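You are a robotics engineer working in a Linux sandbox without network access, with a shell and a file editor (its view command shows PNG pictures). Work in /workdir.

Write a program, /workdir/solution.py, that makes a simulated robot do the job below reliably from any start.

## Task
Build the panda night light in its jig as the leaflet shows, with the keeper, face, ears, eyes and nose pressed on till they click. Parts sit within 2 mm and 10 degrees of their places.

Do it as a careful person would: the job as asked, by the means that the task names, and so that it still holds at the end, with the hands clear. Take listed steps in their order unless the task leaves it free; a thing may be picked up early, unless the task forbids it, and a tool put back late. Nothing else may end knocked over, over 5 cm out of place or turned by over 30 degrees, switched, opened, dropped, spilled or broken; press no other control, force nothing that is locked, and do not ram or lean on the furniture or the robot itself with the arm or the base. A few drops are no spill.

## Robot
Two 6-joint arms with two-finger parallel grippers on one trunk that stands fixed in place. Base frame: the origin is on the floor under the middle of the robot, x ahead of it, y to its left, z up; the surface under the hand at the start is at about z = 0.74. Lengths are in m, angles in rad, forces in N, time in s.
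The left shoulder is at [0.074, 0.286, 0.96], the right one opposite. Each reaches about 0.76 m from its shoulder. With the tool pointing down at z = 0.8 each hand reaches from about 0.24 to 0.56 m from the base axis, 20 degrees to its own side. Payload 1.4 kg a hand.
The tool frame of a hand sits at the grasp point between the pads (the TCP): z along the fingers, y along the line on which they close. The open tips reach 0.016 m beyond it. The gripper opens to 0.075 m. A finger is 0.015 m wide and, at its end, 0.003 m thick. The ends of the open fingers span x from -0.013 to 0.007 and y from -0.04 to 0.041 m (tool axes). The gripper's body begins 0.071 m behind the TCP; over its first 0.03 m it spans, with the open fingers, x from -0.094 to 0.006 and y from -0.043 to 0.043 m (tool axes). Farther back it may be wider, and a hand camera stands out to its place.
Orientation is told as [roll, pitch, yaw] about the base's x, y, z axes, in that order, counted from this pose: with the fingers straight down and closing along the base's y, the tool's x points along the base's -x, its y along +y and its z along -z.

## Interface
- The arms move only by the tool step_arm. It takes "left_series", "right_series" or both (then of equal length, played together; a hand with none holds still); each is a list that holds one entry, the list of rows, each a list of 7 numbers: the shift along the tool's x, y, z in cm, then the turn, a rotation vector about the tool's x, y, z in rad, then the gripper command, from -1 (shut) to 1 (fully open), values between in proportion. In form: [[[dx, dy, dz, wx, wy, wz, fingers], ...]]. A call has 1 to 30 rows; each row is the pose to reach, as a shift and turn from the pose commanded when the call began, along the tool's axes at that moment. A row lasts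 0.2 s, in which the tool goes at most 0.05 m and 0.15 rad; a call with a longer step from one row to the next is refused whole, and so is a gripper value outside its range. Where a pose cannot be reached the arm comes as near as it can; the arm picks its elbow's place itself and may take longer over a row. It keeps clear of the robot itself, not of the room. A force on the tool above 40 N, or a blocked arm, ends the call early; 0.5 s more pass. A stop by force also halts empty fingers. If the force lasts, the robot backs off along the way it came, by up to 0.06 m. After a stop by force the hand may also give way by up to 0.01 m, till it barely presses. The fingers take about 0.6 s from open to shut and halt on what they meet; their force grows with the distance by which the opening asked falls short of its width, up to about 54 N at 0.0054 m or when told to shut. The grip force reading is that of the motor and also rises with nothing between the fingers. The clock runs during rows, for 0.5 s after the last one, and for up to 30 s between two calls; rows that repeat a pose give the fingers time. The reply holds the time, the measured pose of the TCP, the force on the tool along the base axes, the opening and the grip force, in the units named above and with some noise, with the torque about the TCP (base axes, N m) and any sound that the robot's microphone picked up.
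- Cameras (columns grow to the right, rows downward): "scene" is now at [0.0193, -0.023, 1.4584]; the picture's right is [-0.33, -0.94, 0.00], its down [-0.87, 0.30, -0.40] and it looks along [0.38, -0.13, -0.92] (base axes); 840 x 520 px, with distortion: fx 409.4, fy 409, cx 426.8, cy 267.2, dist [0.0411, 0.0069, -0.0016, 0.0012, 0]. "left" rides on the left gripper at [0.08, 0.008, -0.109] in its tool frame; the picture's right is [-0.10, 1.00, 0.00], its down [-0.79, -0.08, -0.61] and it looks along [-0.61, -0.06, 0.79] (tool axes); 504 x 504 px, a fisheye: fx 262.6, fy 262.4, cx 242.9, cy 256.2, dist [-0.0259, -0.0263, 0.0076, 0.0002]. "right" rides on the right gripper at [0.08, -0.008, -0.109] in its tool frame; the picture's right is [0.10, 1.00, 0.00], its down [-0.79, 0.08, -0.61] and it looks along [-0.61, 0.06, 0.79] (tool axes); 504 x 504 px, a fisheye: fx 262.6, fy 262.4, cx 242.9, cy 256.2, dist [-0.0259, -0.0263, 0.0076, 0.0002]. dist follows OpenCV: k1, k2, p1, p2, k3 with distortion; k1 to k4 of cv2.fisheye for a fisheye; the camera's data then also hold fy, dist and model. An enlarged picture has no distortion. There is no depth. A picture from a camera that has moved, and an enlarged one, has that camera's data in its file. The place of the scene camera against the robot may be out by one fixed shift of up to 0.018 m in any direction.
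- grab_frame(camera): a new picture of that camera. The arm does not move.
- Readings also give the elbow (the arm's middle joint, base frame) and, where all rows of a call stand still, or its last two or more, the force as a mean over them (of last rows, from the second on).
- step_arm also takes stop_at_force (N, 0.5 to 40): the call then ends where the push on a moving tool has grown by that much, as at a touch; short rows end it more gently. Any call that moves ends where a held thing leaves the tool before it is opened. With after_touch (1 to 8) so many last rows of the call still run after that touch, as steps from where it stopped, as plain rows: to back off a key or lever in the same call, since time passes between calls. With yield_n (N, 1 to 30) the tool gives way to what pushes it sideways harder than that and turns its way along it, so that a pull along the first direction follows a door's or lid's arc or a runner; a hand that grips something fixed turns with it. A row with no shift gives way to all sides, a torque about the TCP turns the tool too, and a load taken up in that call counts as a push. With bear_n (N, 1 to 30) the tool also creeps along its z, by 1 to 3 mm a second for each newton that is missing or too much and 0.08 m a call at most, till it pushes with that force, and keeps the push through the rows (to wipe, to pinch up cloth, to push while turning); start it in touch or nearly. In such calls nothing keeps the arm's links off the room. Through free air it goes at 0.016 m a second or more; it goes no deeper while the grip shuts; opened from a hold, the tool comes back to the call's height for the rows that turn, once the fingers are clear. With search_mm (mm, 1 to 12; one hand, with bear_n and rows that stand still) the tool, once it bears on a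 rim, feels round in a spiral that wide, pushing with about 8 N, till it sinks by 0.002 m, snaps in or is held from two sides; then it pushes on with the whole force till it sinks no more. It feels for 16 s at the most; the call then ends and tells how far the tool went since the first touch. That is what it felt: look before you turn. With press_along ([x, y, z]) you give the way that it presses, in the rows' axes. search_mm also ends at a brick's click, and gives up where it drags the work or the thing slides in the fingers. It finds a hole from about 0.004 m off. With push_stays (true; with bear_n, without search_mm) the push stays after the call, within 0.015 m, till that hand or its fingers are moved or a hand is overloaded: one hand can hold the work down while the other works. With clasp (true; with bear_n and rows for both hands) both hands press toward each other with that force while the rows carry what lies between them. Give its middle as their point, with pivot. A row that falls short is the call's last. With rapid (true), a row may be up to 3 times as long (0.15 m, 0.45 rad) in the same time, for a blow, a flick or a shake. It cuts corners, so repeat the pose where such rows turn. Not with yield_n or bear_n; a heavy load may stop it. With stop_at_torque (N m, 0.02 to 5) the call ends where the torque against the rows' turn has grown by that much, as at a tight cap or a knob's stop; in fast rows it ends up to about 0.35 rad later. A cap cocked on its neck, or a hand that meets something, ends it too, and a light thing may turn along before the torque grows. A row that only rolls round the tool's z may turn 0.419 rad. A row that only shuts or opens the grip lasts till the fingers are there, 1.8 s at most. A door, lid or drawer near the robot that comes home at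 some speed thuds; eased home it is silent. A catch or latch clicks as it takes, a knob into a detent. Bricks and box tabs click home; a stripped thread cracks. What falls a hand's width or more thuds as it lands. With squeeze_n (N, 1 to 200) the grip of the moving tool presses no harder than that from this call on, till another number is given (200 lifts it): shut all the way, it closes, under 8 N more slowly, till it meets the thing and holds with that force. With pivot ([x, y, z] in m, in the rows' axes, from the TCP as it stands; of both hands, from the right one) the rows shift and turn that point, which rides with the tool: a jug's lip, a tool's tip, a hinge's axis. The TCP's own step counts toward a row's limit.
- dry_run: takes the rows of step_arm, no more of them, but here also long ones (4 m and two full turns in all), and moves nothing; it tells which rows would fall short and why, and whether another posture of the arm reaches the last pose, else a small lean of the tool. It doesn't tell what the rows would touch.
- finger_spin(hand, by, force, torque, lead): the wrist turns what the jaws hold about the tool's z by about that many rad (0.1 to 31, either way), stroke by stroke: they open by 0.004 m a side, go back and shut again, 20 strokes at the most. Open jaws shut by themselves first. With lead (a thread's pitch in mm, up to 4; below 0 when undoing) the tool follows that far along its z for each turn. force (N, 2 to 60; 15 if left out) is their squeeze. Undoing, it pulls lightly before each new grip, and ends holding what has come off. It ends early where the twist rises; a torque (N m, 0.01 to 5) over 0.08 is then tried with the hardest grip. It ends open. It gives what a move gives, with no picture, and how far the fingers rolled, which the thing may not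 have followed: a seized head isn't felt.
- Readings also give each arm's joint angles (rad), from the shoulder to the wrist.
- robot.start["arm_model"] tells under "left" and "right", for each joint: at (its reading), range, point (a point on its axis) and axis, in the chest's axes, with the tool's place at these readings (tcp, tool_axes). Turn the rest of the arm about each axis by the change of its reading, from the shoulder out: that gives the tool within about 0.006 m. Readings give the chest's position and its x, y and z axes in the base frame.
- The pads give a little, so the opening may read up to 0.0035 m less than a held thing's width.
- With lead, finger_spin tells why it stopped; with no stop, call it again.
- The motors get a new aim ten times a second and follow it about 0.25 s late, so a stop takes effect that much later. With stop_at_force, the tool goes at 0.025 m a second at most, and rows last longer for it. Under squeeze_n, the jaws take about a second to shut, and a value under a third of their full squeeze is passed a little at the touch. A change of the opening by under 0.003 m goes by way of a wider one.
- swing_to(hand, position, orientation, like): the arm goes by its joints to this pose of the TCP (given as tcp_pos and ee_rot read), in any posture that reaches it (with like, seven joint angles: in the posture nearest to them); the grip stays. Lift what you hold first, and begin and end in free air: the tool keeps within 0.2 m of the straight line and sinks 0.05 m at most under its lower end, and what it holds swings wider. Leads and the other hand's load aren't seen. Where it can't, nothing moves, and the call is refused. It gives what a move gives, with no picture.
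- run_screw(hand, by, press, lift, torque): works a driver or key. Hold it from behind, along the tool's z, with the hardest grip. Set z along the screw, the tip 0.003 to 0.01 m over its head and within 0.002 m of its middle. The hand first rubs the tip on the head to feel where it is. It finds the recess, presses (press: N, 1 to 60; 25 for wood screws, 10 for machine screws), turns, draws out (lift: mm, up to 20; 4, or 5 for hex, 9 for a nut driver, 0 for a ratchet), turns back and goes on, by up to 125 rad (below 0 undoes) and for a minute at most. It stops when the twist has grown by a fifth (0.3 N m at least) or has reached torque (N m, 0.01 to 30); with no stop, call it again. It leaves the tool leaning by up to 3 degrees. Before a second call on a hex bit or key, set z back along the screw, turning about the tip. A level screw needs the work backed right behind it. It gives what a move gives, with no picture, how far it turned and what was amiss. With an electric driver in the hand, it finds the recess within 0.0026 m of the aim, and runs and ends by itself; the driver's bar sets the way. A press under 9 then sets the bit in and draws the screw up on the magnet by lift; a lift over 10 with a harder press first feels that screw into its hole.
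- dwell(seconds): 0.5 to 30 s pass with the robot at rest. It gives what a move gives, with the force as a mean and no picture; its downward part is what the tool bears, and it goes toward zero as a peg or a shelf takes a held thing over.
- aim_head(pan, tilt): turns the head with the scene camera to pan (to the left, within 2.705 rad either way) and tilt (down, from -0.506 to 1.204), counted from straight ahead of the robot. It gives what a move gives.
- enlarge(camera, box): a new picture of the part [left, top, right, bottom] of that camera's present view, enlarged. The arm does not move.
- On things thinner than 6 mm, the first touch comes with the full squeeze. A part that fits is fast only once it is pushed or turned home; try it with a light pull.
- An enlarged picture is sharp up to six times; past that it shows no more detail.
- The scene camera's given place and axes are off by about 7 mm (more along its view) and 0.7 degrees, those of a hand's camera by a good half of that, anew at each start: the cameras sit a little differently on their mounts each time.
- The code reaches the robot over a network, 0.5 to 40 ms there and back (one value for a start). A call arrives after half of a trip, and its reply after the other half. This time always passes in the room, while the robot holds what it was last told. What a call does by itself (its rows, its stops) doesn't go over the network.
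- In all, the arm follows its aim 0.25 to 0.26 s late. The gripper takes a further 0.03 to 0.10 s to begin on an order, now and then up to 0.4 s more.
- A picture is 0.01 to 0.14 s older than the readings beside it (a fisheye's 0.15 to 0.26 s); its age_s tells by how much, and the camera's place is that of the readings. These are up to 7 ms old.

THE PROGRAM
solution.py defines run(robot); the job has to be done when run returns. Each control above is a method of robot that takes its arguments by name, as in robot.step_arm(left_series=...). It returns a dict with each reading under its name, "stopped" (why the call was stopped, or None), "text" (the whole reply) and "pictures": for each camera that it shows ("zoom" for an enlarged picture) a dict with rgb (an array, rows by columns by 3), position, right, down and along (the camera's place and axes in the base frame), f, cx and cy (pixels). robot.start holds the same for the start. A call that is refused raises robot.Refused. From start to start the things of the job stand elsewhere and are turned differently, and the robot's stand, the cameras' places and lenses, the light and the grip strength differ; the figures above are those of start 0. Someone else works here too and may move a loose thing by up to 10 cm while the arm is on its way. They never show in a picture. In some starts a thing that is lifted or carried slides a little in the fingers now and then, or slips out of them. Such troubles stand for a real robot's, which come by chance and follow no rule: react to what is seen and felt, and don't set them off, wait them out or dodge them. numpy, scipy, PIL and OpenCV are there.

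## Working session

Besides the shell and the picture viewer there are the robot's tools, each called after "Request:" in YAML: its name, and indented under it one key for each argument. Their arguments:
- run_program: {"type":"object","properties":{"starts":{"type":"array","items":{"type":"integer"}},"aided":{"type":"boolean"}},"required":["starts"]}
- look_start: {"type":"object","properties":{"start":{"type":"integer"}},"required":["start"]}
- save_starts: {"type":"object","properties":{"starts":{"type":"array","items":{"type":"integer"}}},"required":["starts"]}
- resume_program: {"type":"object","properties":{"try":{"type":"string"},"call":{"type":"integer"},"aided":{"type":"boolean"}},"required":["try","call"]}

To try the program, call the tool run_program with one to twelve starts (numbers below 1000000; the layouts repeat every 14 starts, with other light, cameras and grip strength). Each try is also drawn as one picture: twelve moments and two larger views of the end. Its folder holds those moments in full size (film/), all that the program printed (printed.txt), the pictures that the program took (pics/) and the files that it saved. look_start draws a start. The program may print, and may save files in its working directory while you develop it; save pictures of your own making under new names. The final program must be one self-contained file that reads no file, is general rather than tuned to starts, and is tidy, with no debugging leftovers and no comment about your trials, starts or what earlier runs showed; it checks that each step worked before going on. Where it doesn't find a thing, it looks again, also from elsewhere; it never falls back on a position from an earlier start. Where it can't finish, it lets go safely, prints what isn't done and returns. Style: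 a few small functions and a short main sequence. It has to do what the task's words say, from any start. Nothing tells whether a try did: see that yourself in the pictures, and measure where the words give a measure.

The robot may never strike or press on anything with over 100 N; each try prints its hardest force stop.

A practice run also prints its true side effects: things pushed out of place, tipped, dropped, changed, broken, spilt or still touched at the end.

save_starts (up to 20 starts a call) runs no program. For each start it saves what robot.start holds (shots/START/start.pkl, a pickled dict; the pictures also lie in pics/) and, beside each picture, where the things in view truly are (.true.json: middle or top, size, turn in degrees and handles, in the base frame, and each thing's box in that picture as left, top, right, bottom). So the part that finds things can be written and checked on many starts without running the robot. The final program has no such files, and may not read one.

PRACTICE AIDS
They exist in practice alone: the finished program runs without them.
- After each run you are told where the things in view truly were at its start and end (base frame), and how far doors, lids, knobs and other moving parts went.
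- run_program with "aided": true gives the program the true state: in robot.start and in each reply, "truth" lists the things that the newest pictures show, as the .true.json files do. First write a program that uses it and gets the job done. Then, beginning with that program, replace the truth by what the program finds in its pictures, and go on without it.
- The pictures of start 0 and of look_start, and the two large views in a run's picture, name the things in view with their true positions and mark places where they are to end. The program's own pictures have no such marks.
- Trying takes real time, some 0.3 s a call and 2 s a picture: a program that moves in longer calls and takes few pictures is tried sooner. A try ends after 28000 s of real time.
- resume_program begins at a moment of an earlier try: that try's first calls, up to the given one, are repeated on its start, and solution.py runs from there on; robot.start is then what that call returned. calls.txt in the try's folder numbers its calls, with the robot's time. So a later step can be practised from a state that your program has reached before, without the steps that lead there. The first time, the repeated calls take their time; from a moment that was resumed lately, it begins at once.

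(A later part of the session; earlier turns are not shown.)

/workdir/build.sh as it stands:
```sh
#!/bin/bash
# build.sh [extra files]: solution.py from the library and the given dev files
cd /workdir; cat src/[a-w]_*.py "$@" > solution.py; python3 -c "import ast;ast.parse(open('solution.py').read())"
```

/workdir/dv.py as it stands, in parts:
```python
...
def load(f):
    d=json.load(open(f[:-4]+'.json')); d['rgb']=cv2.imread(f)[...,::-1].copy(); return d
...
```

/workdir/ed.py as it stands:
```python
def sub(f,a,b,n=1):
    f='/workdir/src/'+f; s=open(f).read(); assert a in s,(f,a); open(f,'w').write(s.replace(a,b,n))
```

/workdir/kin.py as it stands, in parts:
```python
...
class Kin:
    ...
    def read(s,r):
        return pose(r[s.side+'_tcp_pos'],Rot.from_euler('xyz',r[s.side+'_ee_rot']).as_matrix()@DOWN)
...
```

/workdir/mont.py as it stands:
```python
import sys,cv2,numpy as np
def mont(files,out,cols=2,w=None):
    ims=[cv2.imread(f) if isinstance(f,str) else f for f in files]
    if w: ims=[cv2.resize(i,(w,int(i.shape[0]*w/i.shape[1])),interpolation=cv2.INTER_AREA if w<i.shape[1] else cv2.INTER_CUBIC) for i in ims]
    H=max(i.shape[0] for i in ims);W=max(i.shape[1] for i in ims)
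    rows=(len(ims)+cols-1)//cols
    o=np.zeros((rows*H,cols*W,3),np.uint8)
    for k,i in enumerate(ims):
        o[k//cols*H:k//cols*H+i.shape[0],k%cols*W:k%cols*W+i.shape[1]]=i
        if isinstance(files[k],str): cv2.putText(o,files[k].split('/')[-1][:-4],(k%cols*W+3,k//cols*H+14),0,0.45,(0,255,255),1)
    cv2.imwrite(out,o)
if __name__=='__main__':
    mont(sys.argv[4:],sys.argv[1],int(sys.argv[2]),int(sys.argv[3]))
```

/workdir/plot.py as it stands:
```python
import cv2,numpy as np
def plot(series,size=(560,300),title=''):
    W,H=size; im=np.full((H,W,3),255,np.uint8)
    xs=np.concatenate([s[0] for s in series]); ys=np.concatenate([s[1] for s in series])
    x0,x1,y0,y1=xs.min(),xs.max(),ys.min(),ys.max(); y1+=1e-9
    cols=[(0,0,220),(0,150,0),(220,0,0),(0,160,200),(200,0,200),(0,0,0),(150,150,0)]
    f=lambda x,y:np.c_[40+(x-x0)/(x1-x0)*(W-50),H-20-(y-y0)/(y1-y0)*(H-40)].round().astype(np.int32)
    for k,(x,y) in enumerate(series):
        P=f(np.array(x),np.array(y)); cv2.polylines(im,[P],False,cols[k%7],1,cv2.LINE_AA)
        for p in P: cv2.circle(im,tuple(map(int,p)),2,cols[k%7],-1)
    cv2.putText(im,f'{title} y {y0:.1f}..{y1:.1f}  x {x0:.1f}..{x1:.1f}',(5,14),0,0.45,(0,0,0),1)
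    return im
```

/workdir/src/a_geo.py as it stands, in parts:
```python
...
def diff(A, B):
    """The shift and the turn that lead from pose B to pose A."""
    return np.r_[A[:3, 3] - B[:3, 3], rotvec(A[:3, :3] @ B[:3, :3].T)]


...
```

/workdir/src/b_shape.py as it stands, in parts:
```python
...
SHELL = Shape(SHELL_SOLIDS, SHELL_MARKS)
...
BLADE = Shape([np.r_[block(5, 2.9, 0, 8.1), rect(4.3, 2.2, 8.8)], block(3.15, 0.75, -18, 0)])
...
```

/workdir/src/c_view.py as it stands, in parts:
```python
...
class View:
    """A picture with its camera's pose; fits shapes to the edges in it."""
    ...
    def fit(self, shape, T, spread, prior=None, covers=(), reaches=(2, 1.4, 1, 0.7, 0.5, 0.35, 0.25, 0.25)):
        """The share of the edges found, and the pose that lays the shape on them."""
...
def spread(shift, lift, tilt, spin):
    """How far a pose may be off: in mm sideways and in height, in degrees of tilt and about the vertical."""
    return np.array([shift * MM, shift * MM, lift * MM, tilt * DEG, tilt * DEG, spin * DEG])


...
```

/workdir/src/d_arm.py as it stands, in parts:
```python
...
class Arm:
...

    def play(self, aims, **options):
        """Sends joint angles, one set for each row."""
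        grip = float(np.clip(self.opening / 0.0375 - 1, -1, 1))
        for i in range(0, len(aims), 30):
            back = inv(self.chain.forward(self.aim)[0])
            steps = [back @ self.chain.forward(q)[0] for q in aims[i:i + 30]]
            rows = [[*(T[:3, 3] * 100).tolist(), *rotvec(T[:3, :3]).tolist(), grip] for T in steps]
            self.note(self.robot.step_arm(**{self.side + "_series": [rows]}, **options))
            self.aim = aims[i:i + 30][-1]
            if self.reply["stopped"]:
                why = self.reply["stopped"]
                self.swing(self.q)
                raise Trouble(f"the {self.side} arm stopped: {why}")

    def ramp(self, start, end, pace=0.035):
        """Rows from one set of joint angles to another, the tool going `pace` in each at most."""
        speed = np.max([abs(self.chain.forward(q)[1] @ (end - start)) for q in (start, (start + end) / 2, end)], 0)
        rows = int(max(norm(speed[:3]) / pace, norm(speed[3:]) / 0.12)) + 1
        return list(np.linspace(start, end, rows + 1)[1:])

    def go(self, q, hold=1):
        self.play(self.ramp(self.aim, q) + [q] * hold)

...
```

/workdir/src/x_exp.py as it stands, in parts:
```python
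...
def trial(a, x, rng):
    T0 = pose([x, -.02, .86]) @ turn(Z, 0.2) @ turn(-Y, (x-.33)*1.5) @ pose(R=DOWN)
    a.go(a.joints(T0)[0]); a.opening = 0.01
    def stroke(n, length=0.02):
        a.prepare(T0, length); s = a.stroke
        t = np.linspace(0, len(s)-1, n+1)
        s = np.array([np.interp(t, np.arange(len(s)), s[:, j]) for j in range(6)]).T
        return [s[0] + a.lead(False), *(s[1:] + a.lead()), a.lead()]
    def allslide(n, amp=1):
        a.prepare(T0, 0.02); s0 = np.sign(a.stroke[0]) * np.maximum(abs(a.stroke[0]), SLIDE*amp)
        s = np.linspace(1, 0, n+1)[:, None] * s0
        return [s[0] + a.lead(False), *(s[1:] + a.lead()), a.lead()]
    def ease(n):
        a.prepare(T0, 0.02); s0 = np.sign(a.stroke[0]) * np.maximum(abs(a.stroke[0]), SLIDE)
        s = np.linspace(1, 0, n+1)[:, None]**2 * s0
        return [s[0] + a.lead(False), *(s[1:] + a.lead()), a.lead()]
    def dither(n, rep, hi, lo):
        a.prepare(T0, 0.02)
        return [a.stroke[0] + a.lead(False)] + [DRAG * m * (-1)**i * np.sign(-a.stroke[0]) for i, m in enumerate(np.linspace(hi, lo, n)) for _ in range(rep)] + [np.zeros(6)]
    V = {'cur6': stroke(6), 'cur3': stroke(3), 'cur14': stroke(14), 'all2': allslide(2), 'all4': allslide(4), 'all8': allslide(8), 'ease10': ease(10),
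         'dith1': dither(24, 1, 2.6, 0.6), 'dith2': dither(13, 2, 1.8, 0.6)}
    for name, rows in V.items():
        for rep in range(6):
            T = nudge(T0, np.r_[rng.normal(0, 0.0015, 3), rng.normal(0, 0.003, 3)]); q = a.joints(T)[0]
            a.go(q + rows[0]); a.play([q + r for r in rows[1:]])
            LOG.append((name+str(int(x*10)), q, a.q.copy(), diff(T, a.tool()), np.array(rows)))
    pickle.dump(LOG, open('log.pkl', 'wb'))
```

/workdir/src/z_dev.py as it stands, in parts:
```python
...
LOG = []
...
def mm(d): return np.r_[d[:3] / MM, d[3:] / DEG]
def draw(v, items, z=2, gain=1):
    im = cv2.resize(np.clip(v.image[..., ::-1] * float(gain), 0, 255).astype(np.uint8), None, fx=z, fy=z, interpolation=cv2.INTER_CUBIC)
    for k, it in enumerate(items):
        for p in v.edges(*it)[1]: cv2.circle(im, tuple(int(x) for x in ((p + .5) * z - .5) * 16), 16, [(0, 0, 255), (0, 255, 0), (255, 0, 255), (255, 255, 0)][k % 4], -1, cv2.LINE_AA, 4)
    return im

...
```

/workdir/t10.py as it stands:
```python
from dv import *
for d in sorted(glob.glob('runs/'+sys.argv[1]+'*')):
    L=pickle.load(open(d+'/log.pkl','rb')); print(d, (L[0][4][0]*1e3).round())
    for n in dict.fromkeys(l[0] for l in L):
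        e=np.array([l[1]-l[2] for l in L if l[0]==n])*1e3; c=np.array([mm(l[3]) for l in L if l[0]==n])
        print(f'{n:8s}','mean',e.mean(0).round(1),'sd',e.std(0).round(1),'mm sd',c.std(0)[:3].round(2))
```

Request:
run_program:
  starts: [12]
  aided: true

```text
start 12: the program crashed; ended at 141 s after 89 calls; force stops 0; side effects: none; picture: runs/018_start12/film.png
truly, at the start (base frame, m): green circuit board middle [0.465, 0.075, 0.766], turned -90.0 degrees; orange pin keeper middle [0.475, 0.153, 0.758], turned -122.0 degrees; white panda face middle [0.559, -0.241, 0.76], turned 30.0 degrees; black panda ear middle [0.45, -0.219, 0.761], turned -109.0 degrees; black panda ear middle [0.468, 0.018, 0.761], turned 79.0 degrees; panda eye middle [0.375, -0.19, 0.747], turned -63.0 degrees; panda eye middle [0.482, -0.078, 0.759], turned -137.0 degrees; round white bulb middle [0.457, 0.245, 0.791], turned -90.0 degrees; night light work board middle [0.5, -0.055, 0.759], turned -90.0 degrees; night light back shell middle [0.541, -0.055, 0.783], turned -90.0 degrees; black shade ring middle [0.46, 0.345, 0.758], turned -90.0 degrees; pink outlet face middle [0.49, -0.365, 0.758], turned -90.0 degrees; enamel lamp shade middle [0.575, 0.265, 0.763], turned -90.0 degrees; pink outlet face middle [0.427, -0.43, 0.758], turned -90.0 degrees; pink outlet face middle [0.49, -0.43, 0.758], turned -90.0 degrees; brass contact strip middle [0.55, -0.4, 0.761], turned -90.0 degrees
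truly, at the end (base frame, m): green circuit board middle [0.465, 0.075, 0.766], turned -90.0 degrees; orange pin keeper middle [0.475, 0.153, 0.758], turned -122.0 degrees; white panda face middle [0.559, -0.241, 0.76], turned 30.0 degrees; black panda ear middle [0.45, -0.219, 0.761], turned -109.0 degrees; black panda ear middle [0.468, 0.018, 0.761], turned 79.0 degrees; panda eye middle [0.375, -0.19, 0.747], turned -63.0 degrees; panda eye middle [0.482, -0.078, 0.759], turned -137.0 degrees; night light work board middle [0.5, -0.055, 0.759], turned -90.0 degrees; night light back shell middle [0.541, -0.055, 0.783], turned -90.0 degrees; round white bulb middle [0.457, 0.245, 0.791], turned -90.0 degrees; pink outlet face middle [0.427, -0.43, 0.758], turned -90.0 degrees; pink outlet face middle [0.49, -0.365, 0.758], turned -90.0 degrees; pink outlet face middle [0.49, -0.43, 0.758], turned -90.0 degrees; brass contact strip middle [0.55, -0.4, 0.761], turned -90.0 degrees; enamel lamp shade middle [0.575, 0.265, 0.763], turned -90.0 degrees; upper block shell middle [0.443, -0.605, 0.759], turned -90.0 degrees
Traceback (most recent call last):
  File "solution.py", line 1155, in run
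    for x in (.34, .5): trial(a, x, rng)
                        ~~~~~^^^^^^^^^^^
  File "solution.py", line 1180, in trial
    a.go(q + rows[0]); a.play([q + r for r in rows[1:]])
                       ~~~~~~^^^^^^^^^^^^^^^^^^^^^^^^^^^
  File "solution.py", line 501, in play
    self.note(self.robot.step_arm(**{self.side + "_series": [rows]}, **options))
              ~~~~~~~~~~~~~~~~~~~^^^^^^^^^^^^^^^^^^^^^^^^^^^^^^^^^^^^^^^^^^^^^^
Refused: row 1 steps farther than a row can; nothing moved
```

```bash
cd /workdir; python3 t10.py 018
```

```text
Traceback (most recent call last):
  File "/workdir/t10.py", line 3, in <module>
    L=pickle.load(open(d+'/log.pkl','rb')); print(d, (L[0][4][0]*1e3).round())
                  ~~~~^^^^^^^^^^^^^^^^^^^
FileNotFoundError: [Errno 2] No such file or directory: 'runs/018_start12/log.pkl'
```

```bash
cd /workdir && python3 - <<'E'
from ed import sub
sub('d_arm.py','''    def play(self, aims, **options):
        """Sends joint angles, one set for each row."""
''','''    def play(self, aims, pace=0.04, **options):
        """Sends joint angles, one set for each row, with more rows where the tool would go faster than `pace`."""
        aims = [row for start, end in zip([self.aim, *aims], aims) for row in self.ramp(start, end, pace)]
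''')
sub('d_arm.py','''    def ramp(self, start, end, pace=0.035):
        """Rows from one set of joint angles to another, the tool going `pace` in each at most."""
''','''    def ramp(self, start, end, pace):
''')
sub('d_arm.py','''        self.play(self.ramp(self.aim, q) + [q] * hold)''','''        self.play([q] * (hold + 1))''')
s=open('src/x_exp.py').read()
s=s.replace("    pickle.dump(LOG","        pickle.dump(LOG")
open('src/x_exp.py','w').write(s)
E
./build.sh src/z_dev.py src/x_exp.py
```

```text
(no output)
```

Request:
run_program:
  starts: [12]
  aided: true

```text
start 12: the program ran to its end; ended at 454 s after 232 calls; force stops 0; side effects: none; picture: runs/019_start12/film.png
truly, at the start (base frame, m): green circuit board middle [0.465, 0.075, 0.766], turned -90.0 degrees; orange pin keeper middle [0.475, 0.153, 0.758], turned -122.0 degrees; white panda face middle [0.559, -0.241, 0.76], turned 30.0 degrees; black panda ear middle [0.45, -0.219, 0.761], turned -109.0 degrees; black panda ear middle [0.468, 0.018, 0.761], turned 79.0 degrees; panda eye middle [0.375, -0.19, 0.747], turned -63.0 degrees; panda eye middle [0.482, -0.078, 0.759], turned -137.0 degrees; round white bulb middle [0.457, 0.245, 0.791], turned -90.0 degrees; night light work board middle [0.5, -0.055, 0.759], turned -90.0 degrees; night light back shell middle [0.541, -0.055, 0.783], turned -90.0 degrees; black shade ring middle [0.46, 0.345, 0.758], turned -90.0 degrees; pink outlet face middle [0.49, -0.365, 0.758], turned -90.0 degrees; enamel lamp shade middle [0.575, 0.265, 0.763], turned -90.0 degrees; pink outlet face middle [0.427, -0.43, 0.758], turned -90.0 degrees; pink outlet face middle [0.49, -0.43, 0.758], turned -90.0 degrees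; brass contact strip middle [0.55, -0.4, 0.761], turned -90.0 degrees
truly, at the end (base frame, m): green circuit board middle [0.465, 0.075, 0.766], turned -90.0 degrees; orange pin keeper middle [0.475, 0.153, 0.758], turned -122.0 degrees; white panda face middle [0.559, -0.241, 0.76], turned 30.0 degrees; black panda ear middle [0.45, -0.219, 0.761], turned -109.0 degrees; black panda ear middle [0.468, 0.018, 0.761], turned 79.0 degrees; panda eye middle [0.375, -0.19, 0.747], turned -63.0 degrees; panda eye middle [0.482, -0.078, 0.759], turned -137.0 degrees; night light back shell middle [0.541, -0.055, 0.783], turned -90.0 degrees; night light work board middle [0.5, -0.055, 0.759], turned -90.0 degrees; round white bulb middle [0.457, 0.245, 0.791], turned -90.0 degrees; night light leaflet middle [0.786, 0.01, 0.873], turned -93.0 degrees; enamel lamp shade middle [0.575, 0.265, 0.763], turned -90.0 degrees; pink outlet face middle [0.427, -0.43, 0.758], turned -90.0 degrees; pink outlet face middle [0.49, -0.365, 0.758], turned -90.0 degrees; pink outlet face middle [0.49, -0.43, 0.758], turned -90.0 degrees; black shade ring middle [0.46, 0.345, 0.758], turned -90.0 degrees
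```

```bash
cd /workdir; python3 t10.py 019
```

```text
runs/019_start12 [  20.   61. -149.  159.   40.  -36.]
cur63    mean [-1.5 -4.7  5.2 -9.3  0.2 -0.6] sd [1.  3.2 5.2 3.  1.5 1.1] mm sd [0.63 0.36 0.53]
cur33    mean [ -1.4  -2.6   3.8 -11.9  -0.2  -0. ] sd [1.1 3.4 6.8 4.7 1.1 1.7] mm sd [0.57 0.49 0.44]
cur143   mean [ -0.4  -5.4   8.3 -12.    1.2  -1.6] sd [0.7 2.4 5.2 3.5 1.7 1.7] mm sd [0.38 0.37 0.44]
all23    mean [  0.1  -2.3   4.4 -13.1   0.3   2.6] sd [1.2 3.9 3.5 1.9 1.5 1.2] mm sd [0.25 0.68 0.9 ]
all43    mean [-0.7 -1.9  2.1 -9.7  1.3  1.6] sd [1.1 3.  5.  3.4 1.5 1.5] mm sd [0.55 0.34 0.38]
all83    mean [-1.1 -2.3  2.3 -7.4 -0.5  1.4] sd [0.6 2.2 3.4 2.7 2.1 1.2] mm sd [0.61 0.48 0.37]
ease103  mean [-0.8 -3.4  6.7 -8.6  0.3  1.7] sd [1.2 2.3 3.7 2.8 1.7 2.1] mm sd [0.34 0.48 0.46]
dith13   mean [ 0.1 -3.9  0.  -3.5 -0.5  1.2] sd [1.1 1.8 4.1 1.8 1.  1.3] mm sd [0.87 0.32 0.7 ]
dith23   mean [ 1.7 -3.4 -1.5 -3.9  0.1  1.7] sd [1.  2.6 2.4 2.4 1.1 0.8] mm sd [0.29 0.4  0.71]
cur65    mean [  2.7  11.1 -12.2 -14.2   1.   -2. ] sd [0.9 6.6 7.  3.5 0.9 1.9] mm sd [2.59 1.91 4.32]
cur35    mean [  1.5  13.  -18.3  -4.2   0.8   0.3] sd [ 1.1 10.6 11.5  8.5  1.5  2.5] mm sd [1.71 0.74 3.97]
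cur145   mean [  0.9   9.6  -4.2 -12.6  -0.6   0.1] sd [1.  6.8 6.2 6.9 1.6 1.2] mm sd [1.92 1.45 3.58]
all25    mean [  1.7  17.5 -16.7   2.8   2.3  -1.8] sd [ 1.  10.  13.8  9.2  1.6  1.4] mm sd [1.24 1.03 2.32]
all45    mean [  0.3   6.9  -7.5 -12.8   0.4  -2.9] sd [1.3 6.6 5.8 4.4 1.2 1.3] mm sd [1.06 0.75 3.04]
all85    mean [ 2.4 -1.  -9.1 -9.3  2.2 -0.4] sd [ 0.8  4.5 10.6  7.2  1.   2.1] mm sd [2.07 1.49 3.21]
ease105  mean [  1.8  -5.9   0.  -15.5   1.5  -1.5] sd [0.6 3.8 0.  3.9 1.1 2.3] mm sd [0.9  0.78 2.  ]
dith15   mean [ 0.2 -6.7 -2.   0.4  0.7 -1.2] sd [0.8 2.8 2.9 2.8 1.4 1. ] mm sd [1.32 0.89 1.13]
dith25   mean [ 0.3 -8.9 -3.9  2.2  1.1 -1.4] sd [0.8 5.5 8.5 7.2 0.9 0.8] mm sd [1.22 1.29 1.55]
```

```bash
cd /workdir && cat > t10.py <<'E'
from dv import *
ims=[]
for f in ('v005_hover','v006_hover','v007_enter','v012_hover','v013_hover','v016_hover'):
    pic,cam,(P,J)=pickle.load(open(f'runs/016_start5/{f}.pkl','rb'))
    tool=None
    v=View(pic,cam); cov=[(BLADE,P)]
    s,T=v.fit(SHELL,J,spread(2,2,1,1),covers=cov,reaches=(1,.7,.5,.35,.25,.25))
    print(f,round(s,2),mm(diff(T,J)))
    if f[:4] in('v005','v012'): ims.append(draw(v,[(SHELL,T,cov)],2,1.2)[120:860,80:960])
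mont(ims,'m.png',2,760)
E
python3 t10.py
```

```text
v005_hover 0.68 [ 0.15  0.02 -0.02  0.1  -0.25  0.06]
v006_hover 0.7 [ 0.23 -0.   -0.12  0.06 -0.32  0.05]
v007_enter 0.66 [ 0.59  0.07 -0.34 -0.   -0.77 -0.03]
v012_hover 0.58 [-0.15  0.02 -0.13 -0.02  0.06 -0.24]
v013_hover 0.57 [-0.33  0.   -0.15  0.08  0.42 -0.34]
v016_hover 0.59 [-0.26  0.   -0.15 -0.06  0.27 -0.16]
```

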